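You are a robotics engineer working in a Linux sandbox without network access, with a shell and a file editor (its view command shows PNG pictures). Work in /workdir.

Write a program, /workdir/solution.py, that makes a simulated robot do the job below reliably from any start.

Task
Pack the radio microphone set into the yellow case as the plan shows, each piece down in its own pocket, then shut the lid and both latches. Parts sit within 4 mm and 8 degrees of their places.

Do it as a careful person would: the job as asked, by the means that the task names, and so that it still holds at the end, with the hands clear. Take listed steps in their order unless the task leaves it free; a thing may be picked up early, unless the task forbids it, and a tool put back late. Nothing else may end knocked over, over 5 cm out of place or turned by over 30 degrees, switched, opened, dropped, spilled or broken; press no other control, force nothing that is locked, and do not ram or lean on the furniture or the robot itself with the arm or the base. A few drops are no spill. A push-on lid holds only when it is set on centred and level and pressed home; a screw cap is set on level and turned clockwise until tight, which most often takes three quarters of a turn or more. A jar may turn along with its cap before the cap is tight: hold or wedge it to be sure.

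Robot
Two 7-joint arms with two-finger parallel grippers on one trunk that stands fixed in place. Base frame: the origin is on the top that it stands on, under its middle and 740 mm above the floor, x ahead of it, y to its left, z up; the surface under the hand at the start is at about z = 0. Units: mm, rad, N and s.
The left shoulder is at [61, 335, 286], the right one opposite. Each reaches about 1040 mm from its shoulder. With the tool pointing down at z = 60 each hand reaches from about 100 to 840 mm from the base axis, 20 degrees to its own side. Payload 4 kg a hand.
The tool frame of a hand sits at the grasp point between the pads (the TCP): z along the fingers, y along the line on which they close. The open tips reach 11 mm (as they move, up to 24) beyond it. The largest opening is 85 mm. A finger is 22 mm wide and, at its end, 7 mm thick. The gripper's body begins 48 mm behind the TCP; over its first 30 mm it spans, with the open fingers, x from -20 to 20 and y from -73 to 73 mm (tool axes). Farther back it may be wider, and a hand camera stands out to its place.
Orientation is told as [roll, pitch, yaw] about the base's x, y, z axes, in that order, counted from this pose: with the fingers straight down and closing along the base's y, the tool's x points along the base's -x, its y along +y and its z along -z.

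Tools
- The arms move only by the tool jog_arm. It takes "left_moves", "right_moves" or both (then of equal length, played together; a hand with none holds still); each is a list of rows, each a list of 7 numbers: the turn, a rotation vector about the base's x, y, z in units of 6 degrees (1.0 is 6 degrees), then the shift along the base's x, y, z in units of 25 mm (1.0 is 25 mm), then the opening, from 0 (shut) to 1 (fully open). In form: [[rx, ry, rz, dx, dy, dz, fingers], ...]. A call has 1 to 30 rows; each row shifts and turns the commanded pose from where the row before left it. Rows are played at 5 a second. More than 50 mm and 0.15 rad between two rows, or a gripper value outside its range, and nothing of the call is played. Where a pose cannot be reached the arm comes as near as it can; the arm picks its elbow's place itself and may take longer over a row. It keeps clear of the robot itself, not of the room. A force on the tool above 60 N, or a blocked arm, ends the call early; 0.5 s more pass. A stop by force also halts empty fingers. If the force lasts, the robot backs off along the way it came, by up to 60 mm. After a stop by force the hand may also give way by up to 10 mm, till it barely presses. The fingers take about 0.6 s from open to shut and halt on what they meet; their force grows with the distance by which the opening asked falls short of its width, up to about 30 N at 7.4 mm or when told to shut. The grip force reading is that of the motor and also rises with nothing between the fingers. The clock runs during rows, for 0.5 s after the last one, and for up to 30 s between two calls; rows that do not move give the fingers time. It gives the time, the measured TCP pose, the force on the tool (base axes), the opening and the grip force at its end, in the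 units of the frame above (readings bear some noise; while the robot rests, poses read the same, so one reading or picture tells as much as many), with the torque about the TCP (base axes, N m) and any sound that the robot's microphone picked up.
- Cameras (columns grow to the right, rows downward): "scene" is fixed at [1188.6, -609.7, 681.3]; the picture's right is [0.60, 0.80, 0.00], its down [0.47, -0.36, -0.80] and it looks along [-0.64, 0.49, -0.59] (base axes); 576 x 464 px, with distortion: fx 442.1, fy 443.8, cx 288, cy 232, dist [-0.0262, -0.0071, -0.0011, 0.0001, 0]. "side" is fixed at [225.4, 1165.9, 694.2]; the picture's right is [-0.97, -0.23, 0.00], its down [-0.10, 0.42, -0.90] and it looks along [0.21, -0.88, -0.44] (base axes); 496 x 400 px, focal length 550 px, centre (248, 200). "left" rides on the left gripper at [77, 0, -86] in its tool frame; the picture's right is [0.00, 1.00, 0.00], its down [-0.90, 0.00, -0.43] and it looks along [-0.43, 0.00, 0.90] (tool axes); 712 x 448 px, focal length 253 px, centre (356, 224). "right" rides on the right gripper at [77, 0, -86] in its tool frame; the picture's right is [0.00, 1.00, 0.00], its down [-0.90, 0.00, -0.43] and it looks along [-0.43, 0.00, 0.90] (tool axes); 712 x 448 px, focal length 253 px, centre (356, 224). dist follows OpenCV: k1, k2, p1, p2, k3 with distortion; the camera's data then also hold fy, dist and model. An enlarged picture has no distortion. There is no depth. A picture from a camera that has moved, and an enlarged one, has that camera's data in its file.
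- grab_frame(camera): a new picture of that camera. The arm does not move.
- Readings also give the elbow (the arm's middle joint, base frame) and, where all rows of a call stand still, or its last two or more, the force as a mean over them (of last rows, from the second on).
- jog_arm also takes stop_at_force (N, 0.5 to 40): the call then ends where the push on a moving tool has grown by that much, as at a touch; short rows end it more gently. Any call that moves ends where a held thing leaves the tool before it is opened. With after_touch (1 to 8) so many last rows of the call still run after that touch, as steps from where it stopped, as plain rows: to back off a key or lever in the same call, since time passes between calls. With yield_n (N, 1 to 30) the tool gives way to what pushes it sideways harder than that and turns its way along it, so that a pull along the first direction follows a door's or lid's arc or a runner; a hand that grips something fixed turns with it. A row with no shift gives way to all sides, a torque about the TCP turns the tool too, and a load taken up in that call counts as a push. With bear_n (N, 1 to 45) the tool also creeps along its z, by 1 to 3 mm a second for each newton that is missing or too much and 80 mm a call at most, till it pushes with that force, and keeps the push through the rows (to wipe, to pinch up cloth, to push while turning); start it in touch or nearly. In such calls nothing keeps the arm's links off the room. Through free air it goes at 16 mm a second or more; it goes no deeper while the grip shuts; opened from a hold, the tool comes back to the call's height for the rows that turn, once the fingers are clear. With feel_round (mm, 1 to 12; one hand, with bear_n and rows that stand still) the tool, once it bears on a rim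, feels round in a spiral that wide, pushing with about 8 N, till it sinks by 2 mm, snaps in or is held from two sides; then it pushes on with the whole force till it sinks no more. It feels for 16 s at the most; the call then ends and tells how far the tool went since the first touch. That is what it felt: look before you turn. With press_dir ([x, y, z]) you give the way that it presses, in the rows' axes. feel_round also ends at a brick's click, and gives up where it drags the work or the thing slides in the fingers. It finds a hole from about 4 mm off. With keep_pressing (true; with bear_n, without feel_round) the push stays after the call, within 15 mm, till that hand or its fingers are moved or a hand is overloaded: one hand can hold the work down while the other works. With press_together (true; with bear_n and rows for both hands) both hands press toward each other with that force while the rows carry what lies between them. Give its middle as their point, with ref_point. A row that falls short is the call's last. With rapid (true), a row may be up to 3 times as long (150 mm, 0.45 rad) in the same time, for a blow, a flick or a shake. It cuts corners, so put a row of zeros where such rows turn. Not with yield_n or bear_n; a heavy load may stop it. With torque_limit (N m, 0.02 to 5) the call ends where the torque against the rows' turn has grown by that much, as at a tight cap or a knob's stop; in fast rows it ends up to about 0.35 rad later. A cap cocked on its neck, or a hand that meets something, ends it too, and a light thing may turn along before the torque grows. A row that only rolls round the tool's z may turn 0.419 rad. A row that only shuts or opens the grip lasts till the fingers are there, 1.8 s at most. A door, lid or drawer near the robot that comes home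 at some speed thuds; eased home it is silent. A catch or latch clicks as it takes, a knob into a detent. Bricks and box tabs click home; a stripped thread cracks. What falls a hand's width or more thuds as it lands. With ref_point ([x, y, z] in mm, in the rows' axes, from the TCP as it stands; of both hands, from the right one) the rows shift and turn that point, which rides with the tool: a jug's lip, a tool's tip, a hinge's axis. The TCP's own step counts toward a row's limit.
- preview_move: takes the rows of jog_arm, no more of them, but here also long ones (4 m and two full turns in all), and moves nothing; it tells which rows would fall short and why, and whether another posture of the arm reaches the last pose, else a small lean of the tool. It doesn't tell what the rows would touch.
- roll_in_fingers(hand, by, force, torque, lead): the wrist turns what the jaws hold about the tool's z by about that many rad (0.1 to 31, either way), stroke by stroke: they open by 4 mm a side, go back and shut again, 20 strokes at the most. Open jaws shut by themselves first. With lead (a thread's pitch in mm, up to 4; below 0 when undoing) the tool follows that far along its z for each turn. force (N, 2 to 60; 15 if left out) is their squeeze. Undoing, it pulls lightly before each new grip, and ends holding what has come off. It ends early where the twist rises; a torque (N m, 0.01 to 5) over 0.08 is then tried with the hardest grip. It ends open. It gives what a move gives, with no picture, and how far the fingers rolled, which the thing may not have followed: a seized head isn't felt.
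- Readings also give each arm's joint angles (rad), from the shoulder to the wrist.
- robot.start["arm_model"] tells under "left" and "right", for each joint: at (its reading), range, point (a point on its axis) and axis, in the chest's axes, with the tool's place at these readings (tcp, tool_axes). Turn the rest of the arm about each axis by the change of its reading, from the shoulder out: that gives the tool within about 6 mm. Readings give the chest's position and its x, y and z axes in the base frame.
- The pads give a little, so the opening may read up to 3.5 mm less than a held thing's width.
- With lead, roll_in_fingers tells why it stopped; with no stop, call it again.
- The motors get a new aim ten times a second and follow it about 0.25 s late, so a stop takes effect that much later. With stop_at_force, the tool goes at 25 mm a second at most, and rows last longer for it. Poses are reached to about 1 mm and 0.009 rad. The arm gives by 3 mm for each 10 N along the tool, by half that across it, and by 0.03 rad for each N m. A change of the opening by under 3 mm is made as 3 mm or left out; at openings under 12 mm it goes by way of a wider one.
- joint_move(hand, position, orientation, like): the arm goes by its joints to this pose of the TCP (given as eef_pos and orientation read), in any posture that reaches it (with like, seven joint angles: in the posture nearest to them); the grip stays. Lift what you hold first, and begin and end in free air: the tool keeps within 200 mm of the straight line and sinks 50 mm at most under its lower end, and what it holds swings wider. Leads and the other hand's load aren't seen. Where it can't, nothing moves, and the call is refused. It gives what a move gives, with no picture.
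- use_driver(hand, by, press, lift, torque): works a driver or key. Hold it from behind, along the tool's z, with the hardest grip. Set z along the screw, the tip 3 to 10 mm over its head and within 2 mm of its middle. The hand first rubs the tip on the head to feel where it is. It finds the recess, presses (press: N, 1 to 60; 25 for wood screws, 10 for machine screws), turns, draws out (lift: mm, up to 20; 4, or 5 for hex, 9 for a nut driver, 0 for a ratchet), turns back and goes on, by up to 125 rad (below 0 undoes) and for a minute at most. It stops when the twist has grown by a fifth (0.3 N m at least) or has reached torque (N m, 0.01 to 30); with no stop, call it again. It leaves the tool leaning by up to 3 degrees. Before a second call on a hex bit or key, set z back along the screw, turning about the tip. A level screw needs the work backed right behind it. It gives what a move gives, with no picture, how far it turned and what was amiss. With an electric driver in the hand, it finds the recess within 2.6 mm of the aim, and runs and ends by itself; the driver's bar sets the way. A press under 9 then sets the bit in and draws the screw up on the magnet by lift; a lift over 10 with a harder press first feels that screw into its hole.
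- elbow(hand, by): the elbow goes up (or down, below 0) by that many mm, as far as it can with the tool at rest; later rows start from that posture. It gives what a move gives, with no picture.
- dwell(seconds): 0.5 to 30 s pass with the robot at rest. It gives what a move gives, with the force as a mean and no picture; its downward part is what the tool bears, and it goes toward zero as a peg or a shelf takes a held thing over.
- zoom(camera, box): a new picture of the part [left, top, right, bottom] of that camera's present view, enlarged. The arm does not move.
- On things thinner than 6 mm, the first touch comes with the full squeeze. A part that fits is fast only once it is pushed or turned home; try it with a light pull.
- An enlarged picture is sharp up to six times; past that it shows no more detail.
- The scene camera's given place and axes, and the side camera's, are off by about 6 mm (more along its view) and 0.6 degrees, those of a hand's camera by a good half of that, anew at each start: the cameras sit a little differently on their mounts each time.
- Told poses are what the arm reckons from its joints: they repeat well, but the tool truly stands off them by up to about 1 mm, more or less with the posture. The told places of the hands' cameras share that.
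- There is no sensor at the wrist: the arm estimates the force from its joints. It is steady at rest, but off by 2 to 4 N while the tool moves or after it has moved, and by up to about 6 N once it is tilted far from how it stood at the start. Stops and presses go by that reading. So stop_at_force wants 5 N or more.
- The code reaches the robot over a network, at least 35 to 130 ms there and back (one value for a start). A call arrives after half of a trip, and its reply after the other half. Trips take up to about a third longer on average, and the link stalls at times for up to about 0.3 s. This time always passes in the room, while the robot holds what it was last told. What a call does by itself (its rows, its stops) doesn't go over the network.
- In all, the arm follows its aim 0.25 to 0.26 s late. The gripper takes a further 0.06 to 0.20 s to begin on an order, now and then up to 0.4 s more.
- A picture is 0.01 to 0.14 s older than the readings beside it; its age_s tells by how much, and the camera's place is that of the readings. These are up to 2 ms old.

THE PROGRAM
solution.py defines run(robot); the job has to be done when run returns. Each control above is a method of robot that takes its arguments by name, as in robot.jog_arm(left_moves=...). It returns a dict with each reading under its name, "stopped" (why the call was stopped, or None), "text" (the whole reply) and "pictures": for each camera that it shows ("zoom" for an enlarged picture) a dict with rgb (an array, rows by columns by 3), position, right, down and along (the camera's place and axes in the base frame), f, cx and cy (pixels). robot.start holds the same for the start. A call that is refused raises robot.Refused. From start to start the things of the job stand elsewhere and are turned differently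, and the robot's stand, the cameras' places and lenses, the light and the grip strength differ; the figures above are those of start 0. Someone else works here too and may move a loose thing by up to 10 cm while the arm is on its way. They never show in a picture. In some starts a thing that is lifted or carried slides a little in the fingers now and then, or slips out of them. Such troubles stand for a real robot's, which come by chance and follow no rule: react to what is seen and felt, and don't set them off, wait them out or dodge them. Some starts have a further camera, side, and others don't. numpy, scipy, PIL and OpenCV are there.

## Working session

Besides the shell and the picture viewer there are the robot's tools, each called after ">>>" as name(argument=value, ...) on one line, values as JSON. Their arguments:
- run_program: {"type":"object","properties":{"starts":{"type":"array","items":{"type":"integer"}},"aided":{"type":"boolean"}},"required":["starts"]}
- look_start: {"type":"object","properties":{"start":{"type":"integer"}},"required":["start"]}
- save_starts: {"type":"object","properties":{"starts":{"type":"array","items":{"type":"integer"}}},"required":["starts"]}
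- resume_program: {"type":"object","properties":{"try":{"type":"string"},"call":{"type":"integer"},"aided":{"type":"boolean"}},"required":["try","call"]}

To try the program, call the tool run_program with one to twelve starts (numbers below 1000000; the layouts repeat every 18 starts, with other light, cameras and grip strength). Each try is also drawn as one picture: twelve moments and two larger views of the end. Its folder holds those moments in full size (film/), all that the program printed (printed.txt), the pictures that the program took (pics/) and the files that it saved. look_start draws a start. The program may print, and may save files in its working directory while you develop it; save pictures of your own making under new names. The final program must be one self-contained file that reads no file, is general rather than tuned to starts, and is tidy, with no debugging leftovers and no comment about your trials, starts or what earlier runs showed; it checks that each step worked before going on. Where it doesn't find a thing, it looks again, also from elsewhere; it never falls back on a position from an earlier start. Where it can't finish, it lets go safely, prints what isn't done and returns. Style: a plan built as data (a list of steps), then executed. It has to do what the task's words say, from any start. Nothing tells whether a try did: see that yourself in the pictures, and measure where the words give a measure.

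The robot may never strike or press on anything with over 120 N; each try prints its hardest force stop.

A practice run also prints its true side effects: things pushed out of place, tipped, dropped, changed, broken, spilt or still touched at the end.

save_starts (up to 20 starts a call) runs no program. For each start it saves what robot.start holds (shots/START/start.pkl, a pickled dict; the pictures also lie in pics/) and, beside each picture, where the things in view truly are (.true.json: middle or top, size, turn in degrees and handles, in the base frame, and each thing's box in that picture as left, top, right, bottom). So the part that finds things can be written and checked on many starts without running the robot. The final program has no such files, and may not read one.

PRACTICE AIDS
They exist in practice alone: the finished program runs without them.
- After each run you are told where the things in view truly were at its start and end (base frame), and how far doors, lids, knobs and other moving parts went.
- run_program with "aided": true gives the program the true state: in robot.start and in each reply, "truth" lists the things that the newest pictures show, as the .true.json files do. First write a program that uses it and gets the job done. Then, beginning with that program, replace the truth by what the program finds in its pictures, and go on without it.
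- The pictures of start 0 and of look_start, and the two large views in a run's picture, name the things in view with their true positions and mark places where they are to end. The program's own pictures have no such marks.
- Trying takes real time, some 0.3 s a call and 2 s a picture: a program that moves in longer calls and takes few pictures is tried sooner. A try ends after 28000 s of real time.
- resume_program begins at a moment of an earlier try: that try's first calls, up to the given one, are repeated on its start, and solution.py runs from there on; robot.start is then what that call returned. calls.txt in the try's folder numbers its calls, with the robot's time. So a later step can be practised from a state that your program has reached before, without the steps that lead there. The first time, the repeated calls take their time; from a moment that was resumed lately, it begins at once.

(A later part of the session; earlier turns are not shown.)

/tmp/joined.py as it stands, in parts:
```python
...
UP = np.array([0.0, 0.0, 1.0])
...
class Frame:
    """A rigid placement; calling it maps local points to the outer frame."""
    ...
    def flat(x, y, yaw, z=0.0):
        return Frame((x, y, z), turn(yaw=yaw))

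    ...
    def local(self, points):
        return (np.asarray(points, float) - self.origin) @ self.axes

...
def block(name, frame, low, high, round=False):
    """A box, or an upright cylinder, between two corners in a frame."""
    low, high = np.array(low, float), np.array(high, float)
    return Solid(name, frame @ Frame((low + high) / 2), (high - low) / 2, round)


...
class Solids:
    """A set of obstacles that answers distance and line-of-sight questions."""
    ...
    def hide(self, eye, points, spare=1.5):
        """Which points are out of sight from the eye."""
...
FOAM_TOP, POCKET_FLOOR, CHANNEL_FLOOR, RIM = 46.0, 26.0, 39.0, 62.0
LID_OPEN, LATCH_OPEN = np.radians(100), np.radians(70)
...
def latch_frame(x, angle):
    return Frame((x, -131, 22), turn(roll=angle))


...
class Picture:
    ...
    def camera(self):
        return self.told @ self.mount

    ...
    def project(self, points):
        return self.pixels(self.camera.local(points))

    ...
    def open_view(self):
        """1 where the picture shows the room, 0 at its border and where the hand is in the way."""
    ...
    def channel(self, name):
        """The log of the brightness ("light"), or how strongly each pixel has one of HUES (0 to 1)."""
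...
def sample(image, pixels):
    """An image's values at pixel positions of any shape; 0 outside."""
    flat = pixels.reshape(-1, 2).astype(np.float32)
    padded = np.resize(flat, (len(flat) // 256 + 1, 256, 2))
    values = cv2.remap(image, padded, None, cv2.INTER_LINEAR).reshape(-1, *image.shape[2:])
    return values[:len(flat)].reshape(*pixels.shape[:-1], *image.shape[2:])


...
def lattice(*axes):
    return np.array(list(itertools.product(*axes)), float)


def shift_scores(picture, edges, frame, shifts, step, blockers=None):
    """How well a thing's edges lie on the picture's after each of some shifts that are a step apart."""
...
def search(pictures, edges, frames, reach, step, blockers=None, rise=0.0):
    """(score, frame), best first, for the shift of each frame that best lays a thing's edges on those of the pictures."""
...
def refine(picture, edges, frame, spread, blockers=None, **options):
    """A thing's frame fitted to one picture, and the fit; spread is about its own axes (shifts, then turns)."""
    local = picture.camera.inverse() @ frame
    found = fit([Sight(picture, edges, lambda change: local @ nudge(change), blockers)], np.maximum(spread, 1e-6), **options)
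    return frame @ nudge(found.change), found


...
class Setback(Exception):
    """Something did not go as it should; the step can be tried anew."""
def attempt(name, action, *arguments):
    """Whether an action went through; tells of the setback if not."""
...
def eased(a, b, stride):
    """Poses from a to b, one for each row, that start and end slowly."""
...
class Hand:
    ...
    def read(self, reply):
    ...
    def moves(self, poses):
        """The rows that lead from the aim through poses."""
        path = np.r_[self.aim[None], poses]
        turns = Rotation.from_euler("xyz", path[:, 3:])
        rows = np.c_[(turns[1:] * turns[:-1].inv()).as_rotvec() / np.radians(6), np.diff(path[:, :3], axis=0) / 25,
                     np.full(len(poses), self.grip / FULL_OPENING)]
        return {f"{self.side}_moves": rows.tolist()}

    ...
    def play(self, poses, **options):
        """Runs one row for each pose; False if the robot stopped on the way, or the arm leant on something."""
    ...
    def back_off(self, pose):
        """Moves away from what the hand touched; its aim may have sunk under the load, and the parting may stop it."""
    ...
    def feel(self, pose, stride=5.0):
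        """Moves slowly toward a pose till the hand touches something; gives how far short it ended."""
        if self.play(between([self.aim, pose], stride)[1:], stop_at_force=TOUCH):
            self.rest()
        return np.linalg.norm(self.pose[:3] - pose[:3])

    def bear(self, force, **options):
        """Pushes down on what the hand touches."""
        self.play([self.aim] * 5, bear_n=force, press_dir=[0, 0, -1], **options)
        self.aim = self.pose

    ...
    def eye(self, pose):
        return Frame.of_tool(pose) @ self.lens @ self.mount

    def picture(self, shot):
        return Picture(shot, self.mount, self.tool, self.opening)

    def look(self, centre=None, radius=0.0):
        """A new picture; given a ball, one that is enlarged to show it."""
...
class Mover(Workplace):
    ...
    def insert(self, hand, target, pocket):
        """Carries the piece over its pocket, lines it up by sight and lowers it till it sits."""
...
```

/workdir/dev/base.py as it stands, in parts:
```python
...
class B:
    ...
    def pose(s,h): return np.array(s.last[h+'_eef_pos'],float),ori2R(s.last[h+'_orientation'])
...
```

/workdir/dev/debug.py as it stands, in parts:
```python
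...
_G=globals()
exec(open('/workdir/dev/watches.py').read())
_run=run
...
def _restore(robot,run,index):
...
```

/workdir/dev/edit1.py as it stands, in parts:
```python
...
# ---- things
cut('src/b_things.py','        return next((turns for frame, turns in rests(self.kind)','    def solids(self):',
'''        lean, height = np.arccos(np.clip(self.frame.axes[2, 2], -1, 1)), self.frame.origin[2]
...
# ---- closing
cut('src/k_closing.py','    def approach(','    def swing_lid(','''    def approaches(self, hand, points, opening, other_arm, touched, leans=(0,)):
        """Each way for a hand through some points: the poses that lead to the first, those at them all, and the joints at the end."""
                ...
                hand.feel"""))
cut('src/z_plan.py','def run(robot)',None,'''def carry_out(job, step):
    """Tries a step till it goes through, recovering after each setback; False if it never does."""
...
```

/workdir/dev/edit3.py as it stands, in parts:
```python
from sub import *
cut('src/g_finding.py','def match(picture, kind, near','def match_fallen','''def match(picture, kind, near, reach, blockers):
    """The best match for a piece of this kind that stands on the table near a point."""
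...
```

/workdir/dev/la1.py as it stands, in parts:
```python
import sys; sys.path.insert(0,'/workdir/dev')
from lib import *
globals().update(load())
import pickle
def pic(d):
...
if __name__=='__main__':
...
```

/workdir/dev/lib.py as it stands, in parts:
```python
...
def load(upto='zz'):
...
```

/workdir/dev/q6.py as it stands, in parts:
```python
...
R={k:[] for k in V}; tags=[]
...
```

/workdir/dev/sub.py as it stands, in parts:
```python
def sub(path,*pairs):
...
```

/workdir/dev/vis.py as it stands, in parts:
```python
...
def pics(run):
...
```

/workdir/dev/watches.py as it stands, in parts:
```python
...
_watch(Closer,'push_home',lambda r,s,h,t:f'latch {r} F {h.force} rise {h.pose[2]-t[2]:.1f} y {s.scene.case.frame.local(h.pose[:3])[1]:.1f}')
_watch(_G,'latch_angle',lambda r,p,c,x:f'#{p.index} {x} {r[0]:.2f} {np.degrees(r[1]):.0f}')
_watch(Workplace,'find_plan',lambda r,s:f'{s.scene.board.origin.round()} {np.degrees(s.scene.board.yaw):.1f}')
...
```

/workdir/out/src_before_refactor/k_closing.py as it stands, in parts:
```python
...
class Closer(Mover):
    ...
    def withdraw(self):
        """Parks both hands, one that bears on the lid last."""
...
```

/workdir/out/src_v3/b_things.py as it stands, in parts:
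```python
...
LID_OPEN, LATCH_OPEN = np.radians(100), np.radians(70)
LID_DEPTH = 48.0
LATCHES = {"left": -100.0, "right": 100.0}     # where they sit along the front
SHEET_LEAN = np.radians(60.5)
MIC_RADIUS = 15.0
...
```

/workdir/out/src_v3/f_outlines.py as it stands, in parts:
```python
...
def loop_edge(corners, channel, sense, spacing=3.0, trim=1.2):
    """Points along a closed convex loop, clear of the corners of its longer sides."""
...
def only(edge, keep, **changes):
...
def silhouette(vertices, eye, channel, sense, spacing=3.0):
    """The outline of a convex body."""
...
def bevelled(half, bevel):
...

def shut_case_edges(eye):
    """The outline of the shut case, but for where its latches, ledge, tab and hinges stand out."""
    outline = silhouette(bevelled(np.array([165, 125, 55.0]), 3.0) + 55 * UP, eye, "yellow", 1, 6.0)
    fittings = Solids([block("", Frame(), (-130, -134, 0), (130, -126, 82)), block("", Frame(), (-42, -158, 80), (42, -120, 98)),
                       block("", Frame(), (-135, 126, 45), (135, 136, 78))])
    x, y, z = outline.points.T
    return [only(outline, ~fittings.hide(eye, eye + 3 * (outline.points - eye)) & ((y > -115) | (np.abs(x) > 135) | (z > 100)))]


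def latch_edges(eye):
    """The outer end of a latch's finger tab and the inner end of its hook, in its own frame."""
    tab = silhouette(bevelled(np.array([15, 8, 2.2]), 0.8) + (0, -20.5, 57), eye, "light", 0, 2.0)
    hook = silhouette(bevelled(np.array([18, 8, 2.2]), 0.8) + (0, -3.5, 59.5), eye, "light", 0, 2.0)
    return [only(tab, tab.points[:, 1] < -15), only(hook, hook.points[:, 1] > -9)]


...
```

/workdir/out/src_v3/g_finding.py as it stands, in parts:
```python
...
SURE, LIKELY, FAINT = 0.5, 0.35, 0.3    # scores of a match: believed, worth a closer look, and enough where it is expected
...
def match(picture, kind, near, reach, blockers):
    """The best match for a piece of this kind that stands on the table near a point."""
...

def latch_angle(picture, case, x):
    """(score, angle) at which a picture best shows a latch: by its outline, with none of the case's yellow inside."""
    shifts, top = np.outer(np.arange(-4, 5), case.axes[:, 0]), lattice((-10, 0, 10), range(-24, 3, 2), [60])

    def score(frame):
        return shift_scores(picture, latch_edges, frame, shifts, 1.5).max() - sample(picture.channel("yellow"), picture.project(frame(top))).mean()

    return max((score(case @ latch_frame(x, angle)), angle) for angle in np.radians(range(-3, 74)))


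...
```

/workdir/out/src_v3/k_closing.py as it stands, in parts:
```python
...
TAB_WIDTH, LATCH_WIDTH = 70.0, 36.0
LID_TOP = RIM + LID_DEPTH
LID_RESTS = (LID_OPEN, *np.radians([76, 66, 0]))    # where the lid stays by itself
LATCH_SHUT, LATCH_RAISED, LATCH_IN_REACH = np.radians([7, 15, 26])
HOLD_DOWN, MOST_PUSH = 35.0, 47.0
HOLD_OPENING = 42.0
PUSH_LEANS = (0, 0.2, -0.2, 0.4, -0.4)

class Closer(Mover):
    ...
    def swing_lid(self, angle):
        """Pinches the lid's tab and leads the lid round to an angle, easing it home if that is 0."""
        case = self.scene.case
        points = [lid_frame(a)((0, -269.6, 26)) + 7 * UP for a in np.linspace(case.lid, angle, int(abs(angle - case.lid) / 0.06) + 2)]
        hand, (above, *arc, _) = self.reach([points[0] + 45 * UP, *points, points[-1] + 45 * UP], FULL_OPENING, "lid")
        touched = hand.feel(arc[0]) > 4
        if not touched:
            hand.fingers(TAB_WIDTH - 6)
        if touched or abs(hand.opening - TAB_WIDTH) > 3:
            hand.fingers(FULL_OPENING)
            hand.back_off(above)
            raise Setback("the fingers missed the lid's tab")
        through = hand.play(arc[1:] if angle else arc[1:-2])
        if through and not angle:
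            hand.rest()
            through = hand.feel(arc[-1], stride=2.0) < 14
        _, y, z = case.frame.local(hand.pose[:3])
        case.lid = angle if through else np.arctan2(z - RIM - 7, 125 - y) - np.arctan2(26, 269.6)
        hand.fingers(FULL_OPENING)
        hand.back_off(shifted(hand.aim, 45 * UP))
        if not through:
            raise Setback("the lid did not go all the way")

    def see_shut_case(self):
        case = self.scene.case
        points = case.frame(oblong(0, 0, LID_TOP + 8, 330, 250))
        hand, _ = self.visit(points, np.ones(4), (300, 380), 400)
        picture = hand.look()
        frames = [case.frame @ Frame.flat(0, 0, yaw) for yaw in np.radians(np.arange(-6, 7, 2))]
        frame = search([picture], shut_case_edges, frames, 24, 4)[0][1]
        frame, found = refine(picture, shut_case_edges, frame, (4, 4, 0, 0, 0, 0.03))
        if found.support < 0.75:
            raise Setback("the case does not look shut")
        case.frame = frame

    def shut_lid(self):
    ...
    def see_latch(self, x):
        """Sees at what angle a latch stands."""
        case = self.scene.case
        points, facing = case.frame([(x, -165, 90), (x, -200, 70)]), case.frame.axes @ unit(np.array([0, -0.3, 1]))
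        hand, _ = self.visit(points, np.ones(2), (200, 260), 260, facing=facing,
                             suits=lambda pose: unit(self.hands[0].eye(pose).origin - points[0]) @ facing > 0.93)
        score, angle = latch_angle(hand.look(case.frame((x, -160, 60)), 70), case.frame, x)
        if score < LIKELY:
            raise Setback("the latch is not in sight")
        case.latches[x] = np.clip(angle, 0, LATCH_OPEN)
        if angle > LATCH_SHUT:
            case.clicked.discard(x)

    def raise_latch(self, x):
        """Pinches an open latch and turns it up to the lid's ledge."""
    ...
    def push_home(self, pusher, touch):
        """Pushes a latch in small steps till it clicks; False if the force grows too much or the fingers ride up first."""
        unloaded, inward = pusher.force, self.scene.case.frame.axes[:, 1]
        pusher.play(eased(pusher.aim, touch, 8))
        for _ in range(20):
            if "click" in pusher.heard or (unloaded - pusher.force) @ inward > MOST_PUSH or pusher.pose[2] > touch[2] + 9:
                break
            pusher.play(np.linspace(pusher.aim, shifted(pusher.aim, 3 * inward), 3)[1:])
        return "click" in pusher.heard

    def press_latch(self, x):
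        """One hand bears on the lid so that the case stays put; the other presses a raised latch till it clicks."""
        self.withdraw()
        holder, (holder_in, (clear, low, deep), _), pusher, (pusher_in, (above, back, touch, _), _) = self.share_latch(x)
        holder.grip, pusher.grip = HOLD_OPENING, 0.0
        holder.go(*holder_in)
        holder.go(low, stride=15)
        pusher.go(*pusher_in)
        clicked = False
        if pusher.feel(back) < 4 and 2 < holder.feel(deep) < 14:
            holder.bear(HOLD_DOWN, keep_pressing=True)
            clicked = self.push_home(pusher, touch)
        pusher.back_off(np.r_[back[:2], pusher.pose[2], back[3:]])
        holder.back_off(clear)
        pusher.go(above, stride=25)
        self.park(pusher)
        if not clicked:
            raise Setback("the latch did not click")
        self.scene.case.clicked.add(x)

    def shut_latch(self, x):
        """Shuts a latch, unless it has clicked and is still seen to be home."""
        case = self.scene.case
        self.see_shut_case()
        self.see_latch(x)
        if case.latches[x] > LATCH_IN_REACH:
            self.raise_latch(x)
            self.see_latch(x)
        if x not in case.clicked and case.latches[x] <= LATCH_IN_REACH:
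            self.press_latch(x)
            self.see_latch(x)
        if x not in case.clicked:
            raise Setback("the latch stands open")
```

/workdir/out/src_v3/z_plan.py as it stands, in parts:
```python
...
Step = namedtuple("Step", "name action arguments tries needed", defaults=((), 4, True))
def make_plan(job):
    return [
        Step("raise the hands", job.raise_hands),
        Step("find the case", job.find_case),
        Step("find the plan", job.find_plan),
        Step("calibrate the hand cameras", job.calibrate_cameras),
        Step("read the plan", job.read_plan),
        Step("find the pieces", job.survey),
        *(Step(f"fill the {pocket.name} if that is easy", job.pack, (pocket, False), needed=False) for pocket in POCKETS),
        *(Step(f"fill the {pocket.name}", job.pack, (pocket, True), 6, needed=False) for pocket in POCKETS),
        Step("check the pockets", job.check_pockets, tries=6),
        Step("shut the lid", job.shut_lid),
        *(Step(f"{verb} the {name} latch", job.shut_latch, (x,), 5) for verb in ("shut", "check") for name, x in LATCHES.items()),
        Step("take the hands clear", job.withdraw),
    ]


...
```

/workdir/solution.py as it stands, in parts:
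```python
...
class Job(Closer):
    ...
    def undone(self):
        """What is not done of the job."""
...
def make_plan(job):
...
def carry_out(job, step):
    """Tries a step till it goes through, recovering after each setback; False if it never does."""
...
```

```bash
cd /workdir/dev; python - <<'E'
import glob,re,numpy as np
res=[]
for f in sorted(glob.glob('/workdir/runs/0[23]*/moves.txt')):
    log=open(f.replace('moves','log')).read()
    calls=[int(c) for c in re.findall(r'\[(\d+) \d+s\] push_home latch True',log)]
    M={}
    for ln in open(f):
        m=re.match(r'(\d+) .*F \[([-\d.]+), ([-\d.]+), ([-\d.]+)\].*push_home',ln)
        if m: M[int(m[1])]=max(M.get(int(m[1]),0),np.hypot(float(m[2]),float(m[3])))
    for c in calls: res.append((round(max(M.get(c-k,0) for k in range(4)),1),f.split('/')[-2]))
print(sorted(res))
E
python - <<'E'
import sys; sys.path.insert(0,'/workdir/dev')
from sub import *
sub('src/f_outlines.py',
('''def shut_case_edges(eye):
    """The outline of the shut case, but for where its latches, ledge, tab and hinges stand out."""
    outline = silhouette(bevelled(np.array([165, 125, 55.0]), 3.0) + 55 * UP, eye, "yellow", 1, 6.0)
    fittings = Solids([block("", Frame(), (-130, -134, 0), (130, -126, 82)), block("", Frame(), (-42, -158, 80), (42, -120, 98)),
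                       block("", Frame(), (-135, 126, 45), (135, 136, 78))])
    x, y, z = outline.points.T
    return [only(outline, ~fittings.hide(eye, eye + 3 * (outline.points - eye)) & ((y > -115) | (np.abs(x) > 135) | (z > 100)))]
''','''def shut_case_edges(channel):
    """A function that lists the outline of the shut case, but for where its latches, ledge, tab and hinges stand out."""
    fittings = Solids([block("", Frame(), (-130, -134, 0), (130, -126, 82)), block("", Frame(), (-42, -158, 80), (42, -120, 98)),
                       block("", Frame(), (-135, 126, 45), (135, 136, 78))])

    def edges(eye):
        outline = silhouette(bevelled(np.array([165, 125, 55.0]), 3.0) + 55 * UP, eye, channel, 1, 6.0)
        x, y, z = outline.points.T
        return [only(outline, ~fittings.hide(eye, eye + 3 * (outline.points - eye)) & ((y > -115) | (np.abs(x) > 135) | (z > 100)))]

    return edges
'''),
('''    """The outer end of a latch's finger tab and the inner end of its hook, in its own frame."""''',
 '''    """The outer end of a latch's finger tab, the inner end of its hook and, where they show, its sides, in its own frame."""'''),
('''bevelled(np.array([18, 8, 2.2]), 0.8) + (0, -3.5, 59.5), eye, "light", 0, 2.0)
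    return [only(tab, tab.points[:, 1] < -15), only(hook, hook.points[:, 1] > -9)]
''','''bevelled(np.array([18, 7, 2.2]), 0.8) + (0, -4.5, 59.5), eye, "light", 0, 2.0)
    plate = loop_edge([(-18, -9, 12), (18, -9, 12), (18, -9, 48), (-18, -9, 48)], "light", 0, 2.0)
    return [only(tab, tab.points[:, 1] < -15), only(hook, hook.points[:, 1] > -9),
            only(plate, (np.abs(plate.along[:, 2]) > 0.5) & (eye[1] > eye[2] / 2))]
'''))
sub('src/g_finding.py',
('''def latch_angle(picture, case, x):
    """(score, angle) at which a picture best shows a latch: by its outline, with none of the case's yellow inside."""
    shifts, top = np.outer(np.arange(-4, 5), case.axes[:, 0]), lattice((-10, 0, 10), range(-24, 3, 2), [60])

    def score(frame):
        return shift_scores(picture, latch_edges, frame, shifts, 1.5).max() - sample(picture.channel("yellow"), picture.project(frame(top))).mean()

    return max((score(case @ latch_frame(x, angle)), angle) for angle in np.radians(range(-3, 74)))
''','''def match_shut_case(picture, near):
    """The frame of the shut case near a frame, or None; under a strong light the lid shows by its brightness, not its hue."""
    frames = [near @ Frame.flat(0, 0, yaw) for yaw in np.radians(np.arange(-6, 7, 2))]
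    for edges in map(shut_case_edges, ("yellow", "light")):
        frame, found = refine(picture, edges, search([picture], edges, frames, 24, 4)[0][1], (4, 4, 0, 0, 0, 0.03))
        if found.support > 0.75:
            return frame
    return None


def latch_angle(picture, case, x, expected):
    """(score, angle) at which a picture best shows a latch: by its outline, and by where it hides the case's yellow."""
    shifts, top = np.outer(np.arange(-4, 5), case.axes[:, 0]), lattice((-10, 0, 10), range(-24, 3, 2), [60])
    ledge = case(lattice(x + np.array([-8, 0, 8]), (-132, -129), [77]))

    def yellow(points):
        return sample(picture.channel("yellow"), picture.project(points))

    def score(angle):
        frame = case @ latch_frame(x, angle)
        bare = ~Solids([block("", frame, (-18, -28, 55), (18, 2.5, 62))]).hide(picture.camera.origin, ledge)
        return (shift_scores(picture, latch_edges, frame, shifts, 1.5).max() - yellow(frame(top)).mean()
                - 0.3 * np.mean(bare * (1 - yellow(ledge))) + 0.06 * (abs(angle - expected) < 0.06))

    return max((score(angle), angle) for angle in np.radians(range(-3, 74)))
'''))
sub('src/k_closing.py',
('''LATCH_SHUT, LATCH_RAISED''','''LID_FALLS = np.radians(12)                          # below this it does not
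LATCH_SHUT, LATCH_RAISED'''),
('''HOLD_DOWN, MOST_PUSH = 35.0, 47.0
''','''HOLD_DOWN, MOST_PUSH = 35.0, 47.0
PAST_HOME = 18.0        # fingers that have pushed a latch this far from where they began have missed it or moved the case
'''),
('''            hand.back_off(above)
            raise Setback("the fingers missed the lid's tab")
''','''            hand.back_off(above)
            attempt("see whether the lid has fallen shut", self.see_shut_case)
            raise Setback("the fingers missed the lid's tab")
'''),
('''            through = hand.feel(arc[-1], stride=2.0) < 14
        _, y, z = case.frame.local(hand.pose[:3])
        case.lid = angle if through else np.arctan2(z - RIM - 7, 125 - y) - np.arctan2(26, 269.6)
''','''            through = any(hand.feel(arc[-1], stride=2.0) < 12 for _ in range(3))
        _, y, z = case.frame.local(hand.pose[:3])
        reached = np.arctan2(z - RIM - 7, 125 - y) - np.arctan2(26, 269.6)
        case.lid = angle if through else reached * (reached > LID_FALLS)
'''),
('''    def see_shut_case(self):
''','''    def see_shut_case(self):
        """Sees that the lid is shut, and where the case stands."""
'''),
('''        picture = hand.look()
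        frames = [case.frame @ Frame.flat(0, 0, yaw) for yaw in np.radians(np.arange(-6, 7, 2))]
        frame = search([picture], shut_case_edges, frames, 24, 4)[0][1]
        frame, found = refine(picture, shut_case_edges, frame, (4, 4, 0, 0, 0, 0.03))
        if found.support < 0.75:
            raise Setback("the case does not look shut")
        case.frame = frame
''','''        frame = match_shut_case(hand.look(), case.frame)
        if frame is None:
            raise Setback("the case does not look shut")
        case.frame, case.lid = frame, 0.0
'''),
('''        """Sees at what angle a latch stands."""''','''        """Sees at what angle a latch stands; one that has clicked counts as shut till two looks in a row show otherwise."""'''),
('''case.frame, x)
        if score < LIKELY:
            raise Setback("the latch is not in sight")
        case.latches[x] = np.clip(angle, 0, LATCH_OPEN)
        if angle > LATCH_SHUT:
            case.clicked.discard(x)
''','''case.frame, x, case.latches[x])
        if score < LIKELY:
            raise Setback("the latch is not in sight")
        if min(angle, case.latches[x]) > LATCH_SHUT:
            case.clicked.discard(x)
        case.latches[x] = np.clip(angle, 0, LATCH_OPEN)
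'''),
('''        """Pushes a latch in small steps till it clicks; False if the force grows too much or the fingers ride up first."""
        unloaded, inward = pusher.force, self.scene.case.frame.axes[:, 1]
        pusher.play(eased(pusher.aim, touch, 8))
        for _ in range(20):
            if "click" in pusher.heard or (unloaded - pusher.force) @ inward > MOST_PUSH or pusher.pose[2] > touch[2] + 9:
                break
''','''        """Pushes a latch in small steps till it clicks; False if the force grows too much or the fingers stray first."""
        unloaded, inward = pusher.force, self.scene.case.frame.axes[:, 1]
        pusher.play(eased(pusher.aim, touch, 8))
        for _ in range(20):
            gone = (pusher.pose - touch)[:3]
            astray = pusher.stopped or gone[2] > 9 or gone @ inward > PAST_HOME
            if "click" in pusher.heard or astray or (unloaded - pusher.force) @ inward > MOST_PUSH:
                break
'''),
('''        self.withdraw()
        holder, (holder_in''','''        case = self.scene.case
        self.withdraw()
        holder, (holder_in'''),
('''        clicked = False
        if pusher.feel(back) < 4 and 2 < holder.feel(deep) < 14:
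            holder.bear(HOLD_DOWN, keep_pressing=True)
            clicked = self.push_home(pusher, touch)
''','''        if pusher.feel(back) < 4 and 2 < holder.feel(deep) < 14:
            holder.bear(HOLD_DOWN, keep_pressing=True)
            if self.push_home(pusher, touch):
                case.clicked.add(x)
                case.latches[x] = 0.0
'''),
('''        if not clicked:
            raise Setback("the latch did not click")
        self.scene.case.clicked.add(x)
''','''        if x not in case.clicked:
            raise Setback("the latch did not click")
'''),
('''        if case.latches[x] > LATCH_IN_REACH:
            self.raise_latch(x)''','''        if x not in case.clicked and case.latches[x] > LATCH_IN_REACH:
            self.raise_latch(x)'''),
('''        if x not in case.clicked:
            raise Setback("the latch stands open")''','''        if x not in case.clicked or case.latches[x] > LATCH_SHUT:
            raise Setback("the latch does not look shut")'''))
sub('src/z_plan.py',('Step("shut the lid", job.shut_lid)','Step("shut the lid", job.shut_lid, tries=6)'))
sub('dev/watches.py',("lambda r,p,c,x:f'#","lambda r,p,c,x,e:f'#"))
E
cat > la7.py <<'E'
from la1 import *
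L=pickle.load(open('/workdir/out/latches.pkl','rb')); R={}
for run,i,x,st,sc,ang,d in L:
    s,a=latch_angle(pic(d),Frame(*d['state']['case']),x,0 if st=='shut' else LATCH_OPEN); R.setdefault(st,[]).append((round(np.degrees(a)),s))
for st,v in R.items(): print(st,sorted(Counter(a for a,_ in v).items()),min(s for _,s in v))
C=pickle.load(open('/workdir/out/shutcases.pkl','rb')); sup=[];dd=[]
for run,i,d in C:
    p=pic(d); c=Frame(*d['state']['case']); f=match_shut_case(p,c)
    if f is None: print('NONE',run,i); continue
    e=shut_case_edges('light'); g,found=refine(p,e,search([p],e,[c @ Frame.flat(0, 0, yaw) for yaw in np.radians(np.arange(-6, 7, 2))],24,4)[0][1],(4,4,0,0,0,.03))
    if '149' in run: print(run,i,round(found.support,2),c.local(f.origin).round(1),c.local(g.origin).round(1))
    sup.append(found.support); dd.append(np.linalg.norm(g.origin-f.origin)*(found.support>.75))
print(np.percentile(sup,[0,10,50]),np.percentile(dd,[50,90,100]))
# open cases must not pass
import glob
n=0;bad=0
for f in sorted(glob.glob('/workdir/runs/036*/pics.pkl'))[:6]:
    for d in pickle.load(open(f,'rb')):
        if d['state'] and d['state']['case'] and d['state']['lid']>1 and d['f']<300 and d['position'][2]>330 and d['tag']!='find_case':
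            n+=1; r=match_shut_case(pic(d),Frame(*d['state']['case']))
            if r is not None: bad+=1; print('passes',f,d['tag'],d['call'])
print(n,bad)
E
python la7.py
```

```text
[(np.float64(8.0), '029_start113'), (np.float64(9.4), '024_start47'), (np.float64(10.0), '036_start144'), (np.float64(10.5), '024_start36'), (np.float64(10.6), '036_start146'), (np.float64(11.1), '036_start150'), (np.float64(11.5), '036_start150'), (np.float64(11.9), '036_start159'), (np.float64(12.5), '029_start112'), (np.float64(12.5), '036_start144'), (np.float64(12.6), '024_start48'), (np.float64(12.9), '036_start148'), (np.float64(13.2), '036_start149'), (np.float64(13.7), '031_start122'), (np.float64(13.7), '036_start151'), (np.float64(13.7), '036_start158'), (np.float64(13.8), '036_start157'), (np.float64(14.0), '027_start112'), (np.float64(14.0), '031_start122'), (np.float64(14.2), '029_start111'), (np.float64(15.0), '024_start48'), (np.float64(15.3), '036_start157'), (np.float64(15.4), '029_start111'), (np.float64(15.5), '029_start112'), (np.float64(16.0), '029_start113'), (np.float64(16.0), '036_start146'), (np.float64(16.3), '027_start112'), (np.float64(16.9), '029_start117'), (np.float64(16.9), '036_start148'), (np.float64(17.1), '025_start46'), (np.float64(17.8), '031_start114'), (np.float64(18.0), '036_start154'), (np.float64(18.2), '036_start147'), (np.float64(18.5), '024_start0'), (np.float64(18.9), '029_start117'), (np.float64(19.0), '024_start45'), (np.float64(19.2), '036_start149'), (np.float64(19.3), '025_start46'), (np.float64(19.3), '027_start109'), (np.float64(19.5), '024_start52'), (np.float64(20.0), '024_start36'), (np.float64(20.4), '036_start147'), (np.float64(21.2), '036_start159'), (np.float64(21.4), '036_start151'), (np.float64(21.5), '036_start154'), (np.float64(22.0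), '027_start109'), (np.float64(22.1), '024_start45'), (np.float64(22.5), '024_start52'), (np.float64(23.6), '031_start114'), (np.float64(24.9), '024_start0'), (np.float64(25.4), '024_start47'), (np.float64(26.0), '036_start158')]
open [(67, 27), (68, 11), (69, 7), (70, 2), (71, 4), (72, 1), (73, 1)] 0.6273646716180667
raised [(1, 1), (2, 2), (3, 29), (4, 15), (5, 1), (6, 1), (10, 1), (13, 1), (17, 1)] 0.5783661815841667
shut [(-3, 4), (-2, 5), (-1, 23), (0, 47), (1, 25), (2, 4)] 0.6836564463737314
036_start149 75 1.0 [-0.4 -0.3 -0. ] [-0.4 -0.3 -0. ]
036_start149 76 1.0 [-0.2  0.4 -0. ] [-0.1  0.5 -0. ]
036_start149 77 1.0 [ 0.4 -0.2 -0. ] [ 0.3 -0.  -0. ]
036_start149 81 1.0 [-0.7  0.2 -0. ] [-0.8  0.2 -0. ]
036_start149 85 1.0 [-0.2  0.5 -0. ] [-0.1  0.5 -0. ]
036_start149 87 0.96 [ 2.2 -3.3  0. ] [ 2.2 -3.3  0. ]
036_start149 88 1.0 [ 0.8 -0.7 -0. ] [ 0.7 -0.7 -0. ]
[0.84210526 0.95454545 1.        ] [0.00833778 0.10924043 0.30648668]
passes /workdir/runs/036_start144/pics.pkl read_plan 59
passes /workdir/runs/036_start144/pics.pkl survey 80
passes /workdir/runs/036_start144/pics.pkl survey 101
passes /workdir/runs/036_start144/pics.pkl survey 106
passes /workdir/runs/036_start144/pics.pkl survey 125
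passes /workdir/runs/036_start144/pics.pkl survey 131
passes /workdir/runs/036_start144/pics.pkl survey 321
passes /workdir/runs/036_start144/pics.pkl survey 381
passes /workdir/runs/036_start146/pics.pkl read_plan 58
passes /workdir/runs/036_start146/pics.pkl survey 72
passes /workdir/runs/036_start146/pics.pkl survey 84
passes /workdir/runs/036_start146/pics.pkl survey 91
passes /workdir/runs/036_start147/pics.pkl read_plan 58
passes /workdir/runs/036_start148/pics.pkl survey 77
passes /workdir/runs/036_start148/pics.pkl survey 86
passes /workdir/runs/036_start148/pics.pkl survey 94
passes /workdir/runs/036_start148/pics.pkl survey 105
passes /workdir/runs/036_start148/pics.pkl survey 230
passes /workdir/runs/036_start149/pics.pkl survey 87
passes /workdir/runs/036_start149/pics.pkl survey 288
passes /workdir/runs/036_start150/pics.pkl survey 73
50 21
```

```bash
cd /workdir/dev; cat > la8.py <<'E'
from la1 import *
import glob
top=lattice(range(-140,141,20),range(-100,101,20),[118])
def feat(p,f):
    px=p.project(f(top)); ok=sample(p.open_view(),px)>.99
    y=sample(p.channel('yellow'),px)[ok]; l=sample(p.channel('light'),px)[ok]
    return (ok.mean(),np.median(y),np.percentile(l,25)) if ok.any() else (0,0,0)
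C=pickle.load(open('/workdir/out/shutcases.pkl','rb'))
S=np.array([feat(pic(d),Frame(*d['state']['case'])) for _,_,d in C]); print('shut',np.percentile(S,[0,1,5,50],axis=0).round(2))
O=[]
for f in sorted(glob.glob('/workdir/runs/036*/pics.pkl')):
    for d in pickle.load(open(f,'rb')):
        if d['state'] and d['state']['case'] and d['state']['lid']>1 and d['f']<300 and d['position'][2]>330 and d['tag']!='find_case':
            v=feat(pic(d),Frame(*d['state']['case']))
            if v[0]>.5: O.append(v)
print('open',len(O),np.percentile(O,[50,95,100],axis=0).round(2))
E
python la8.py
```

```text
shut [[ 0.77  0.   -0.39]
 [ 0.91  0.   -0.39]
 [ 0.95  0.1  -0.34]
 [ 0.99  0.73 -0.2 ]]
open 49 [[ 0.9   0.   -1.12]
 [ 0.98  0.   -0.97]
 [ 1.    0.84 -0.9 ]]
```

```bash
cd /workdir/dev; python - <<'E'
from sub import *
sub('src/g_finding.py',
('''    """The frame of the shut case near a frame, or None; under a strong light the lid shows by its brightness, not its hue."""
''','''    """The frame of the case near a frame if a bright lid covers its dark foam, else None; a strong light bleaches its hue."""
    top = lattice(range(-140, 141, 20), range(-100, 101, 20), [LID_TOP])
'''),
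('''        if found.support > 0.75:
            return frame
''','''        pixels = picture.project(frame(top))
        if found.support > 0.75 and np.mean(sample(picture.open_view() * (picture.channel("light") > -0.7), pixels)) > 0.7:
            return frame
'''))
sub('src/k_closing.py',('LID_TOP = RIM + LID_DEPTH\n',''))
sub('src/b_things.py',('LID_DEPTH = 48.0\n','LID_DEPTH = 48.0\nLID_TOP = RIM + LID_DEPTH\n'))
E
sed -n 1,12p ../src/b_things.py; python la7.py 2>&1 | tail -12; python fake.py "[4]" 2>&1 | tail -5
```

```text
# ---------------------------------------------------------------- the set, the case, the plan and the stand
# Case frame: origin on the table under the case's middle, x along the hinge, -y toward the latches.
# Piece frame: origin in the piece's middle, z up and x along its print (a microphone's head at +x).

FOAM_TOP, POCKET_FLOOR, CHANNEL_FLOOR, RIM = 46.0, 26.0, 39.0, 62.0
LID_OPEN, LATCH_OPEN = np.radians(100), np.radians(70)
LID_DEPTH = 48.0
LID_TOP = RIM + LID_DEPTH
LATCHES = {"left": -100.0, "right": 100.0}     # where they sit along the front
SHEET_LEAN = np.radians(60.5)
MIC_RADIUS = 15.0
MIC_ROLLS = np.radians([15, -15])     # its twelve-sided body lies still in the channel only when rolled onto a flat
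open [(67, 27), (68, 11), (69, 7), (70, 2), (71, 4), (72, 1), (73, 1)] 0.6273646716180667
raised [(1, 1), (2, 2), (3, 29), (4, 15), (5, 1), (6, 1), (10, 1), (13, 1), (17, 1)] 0.5783661815841667
shut [(-3, 4), (-2, 5), (-1, 23), (0, 47), (1, 25), (2, 4)] 0.6836564463737314
036_start149 75 1.0 [-0.4 -0.3 -0. ] [-0.4 -0.3 -0. ]
036_start149 76 1.0 [-0.2  0.4 -0. ] [-0.1  0.5 -0. ]
036_start149 77 1.0 [ 0.4 -0.2 -0. ] [ 0.3 -0.  -0. ]
036_start149 81 1.0 [-0.7  0.2 -0. ] [-0.8  0.2 -0. ]
036_start149 85 1.0 [-0.2  0.5 -0. ] [-0.1  0.5 -0. ]
036_start149 87 0.96 [ 2.2 -3.3  0. ] [ 2.2 -3.3  0. ]
036_start149 88 1.0 [ 0.8 -0.7 -0. ] [ 0.7 -0.7 -0. ]
[0.84210526 0.95454545 1.        ] [0.00833778 0.10924043 0.30648668]
50 0
4 True hone:r-25 hone:l-2 ield:l-12 ield:r0 pter:l24  tin:r0 iver:r0 cell:r0 cell:r0 pack:r0 pack:r0 LID0 hold r[-70.  40.] hold r[70. 40.] 624s cpu 16
```

```bash
cd /workdir; cat dev/build.py; cat > dev/probe.py <<'E'
def _run(robot):
    j=_restore(robot,'036_start152',71); j.scene.case.lid=np.radians(66)
    plan=make_plan(j); k=[s.name for s in plan].index('shut the lid')
    for step in plan[k:]:
        print(step.name,carry_out(j,step))
    print(j.undone())
E
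python dev/build.py probe; sed -n '544,549p' runs/036_start152/calls.txt | cut -c1-150; tail -3 solution.py
```

```text
import glob,sys
src='\n\n'.join(open(f).read().rstrip('\n')+'\n' for f in sorted(glob.glob('/workdir/src/*.py')))
src=src.replace("import Rotation\n\n\n#","import Rotation\n\n#")
for extra in sys.argv[1:]: src+='\n\n'+open('/workdir/dev/'+extra+'.py').read()
compile(src,'solution.py','exec'); open('/workdir/solution.py','w').write(src); print(len(src.splitlines()),'lines')
2521 lines
544 911.4 s jog_arm
545 912.5 s dwell
546 917.9 s joint_move
547 918.0 s preview_move
548 923.0 s jog_arm
549 924.1 s dwell
    for step in plan[k:]:
        print(step.name,carry_out(j,step))
    print(j.undone())
```

```bash
cd /workdir; python dev/build.py debug probe; grep -n "^def run\|^_run=\|^def _run" solution.py
```

```text
2610 lines
2506:def run(robot):
2583:_run=run
2584:def run(robot):
2605:def _run(robot):
```

>>> resume_program(try="036_start152", call=546)

```text
start 152: the program ran to its end; ended at 1205 s after 177 calls; force stops 0; side effects: none; picture: runs/037_start152/film.png
truly, at the start (base frame, mm): yellow case middle [388.0, -81.0, 31.0], turned 140.0 degrees; radio receiver middle [543.0, -430.0, 32.0], turned -69.0 degrees; mains adapter middle [140.0, 116.0, 28.0], turned -152.0 degrees; lapel tin middle [300.0, 141.0, 26.0], turned 131.0 degrees; red belt pack middle [148.0, 239.0, 33.0], turned -149.0 degrees; blue belt pack middle [320.0, -365.0, 33.0], turned 60.0 degrees; spare cell middle [722.0, -265.0, 29.0], turned 35.0 degrees; spare cell middle [165.0, 9.0, 29.0], turned -114.0 degrees; windshield middle [636.0, -364.0, 30.0], turned -48.0 degrees; windshield middle [8.0, 192.0, 30.0], turned 158.0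 degrees; red vocal microphone middle [748.0, -182.0, 19.0], turned -40.0 degrees; blue vocal microphone middle [279.0, 271.0, 19.0], turned 127.0 degrees; yellow case lid middle [271.0, -221.0, 183.0], turned to 100.0 degrees (shut 0.0, open 100.0); yellow case right latch middle [420.0, 113.0, 23.0], turned to 70.0 degrees (shut 0.0, open 70.0); yellow case left latch middle [574.0, -16.0, 23.0], turned to 70.0 degrees (shut 0.0, open 70.0); packing plan middle [449.0, -604.0, 133.0], turned 131.0 degrees
truly, at the end (base frame, mm): yellow case middle [388.0, -81.0, 31.0], turned 140.0 degrees; radio receiver middle [397.0, -187.0, 58.0], turned 140.0 degrees; mains adapter middle [304.0, -110.0, 54.0], turned 140.0 degrees; lapel tin middle [248.0, -62.0, 52.0], turned 140.0 degrees; red belt pack middle [459.0, -169.0, 59.0], turned 140.0 degrees; blue belt pack middle [400.0, -120.0, 59.0], turned 140.0 degrees; spare cell middle [342.0, -71.0, 55.0], turned 140.0 degrees; spare cell middle [290.0, -28.0, 55.0], turned 140.0 degrees; windshield middle [532.0, -92.0, 56.0], turned -176.0 degrees; windshield middle [317.0, 18.0, 56.0], turned -154.0 degrees; red vocal microphone middle [440.0, -84.0, 54.0], turned -40.0 degrees; blue vocal microphone middle [411.0, 9.0, 54.0], turned 140.0 degrees; packing plan middle [449.0, -604.0, 133.0], turned 131.0 degrees
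truly, parts that move: yellow case lid turns from 0 (shut) to 100 (open) degrees: 100 at the start, -0 to 100 on the way, -0 at the end; yellow case right latch turns from 0 (shut) to 70 (open) degrees: 70 at the start, -0 to 70 on the way, 0 at the end; yellow case left latch turns from 0 (shut) to 70 (open) degrees: 70 at the start, 0 to 70 on the way, 0 at the end
shut the lid: the fingers missed the lid's tab
shut the lid True
shut the left latch True
shut the right latch True
check the left latch True
check the right latch True
take the hands clear True
[]
```

```bash
cd /workdir; python dev/build.py; cp solution.py out/solution_v4.py; rm -rf out/src_v4; cp -r src out/src_v4; python -m pyflakes solution.py 2>&1 | head; python dev/build.py debug
```

```text
2513 lines
python3.13: No module named pyflakes
2602 lines
```

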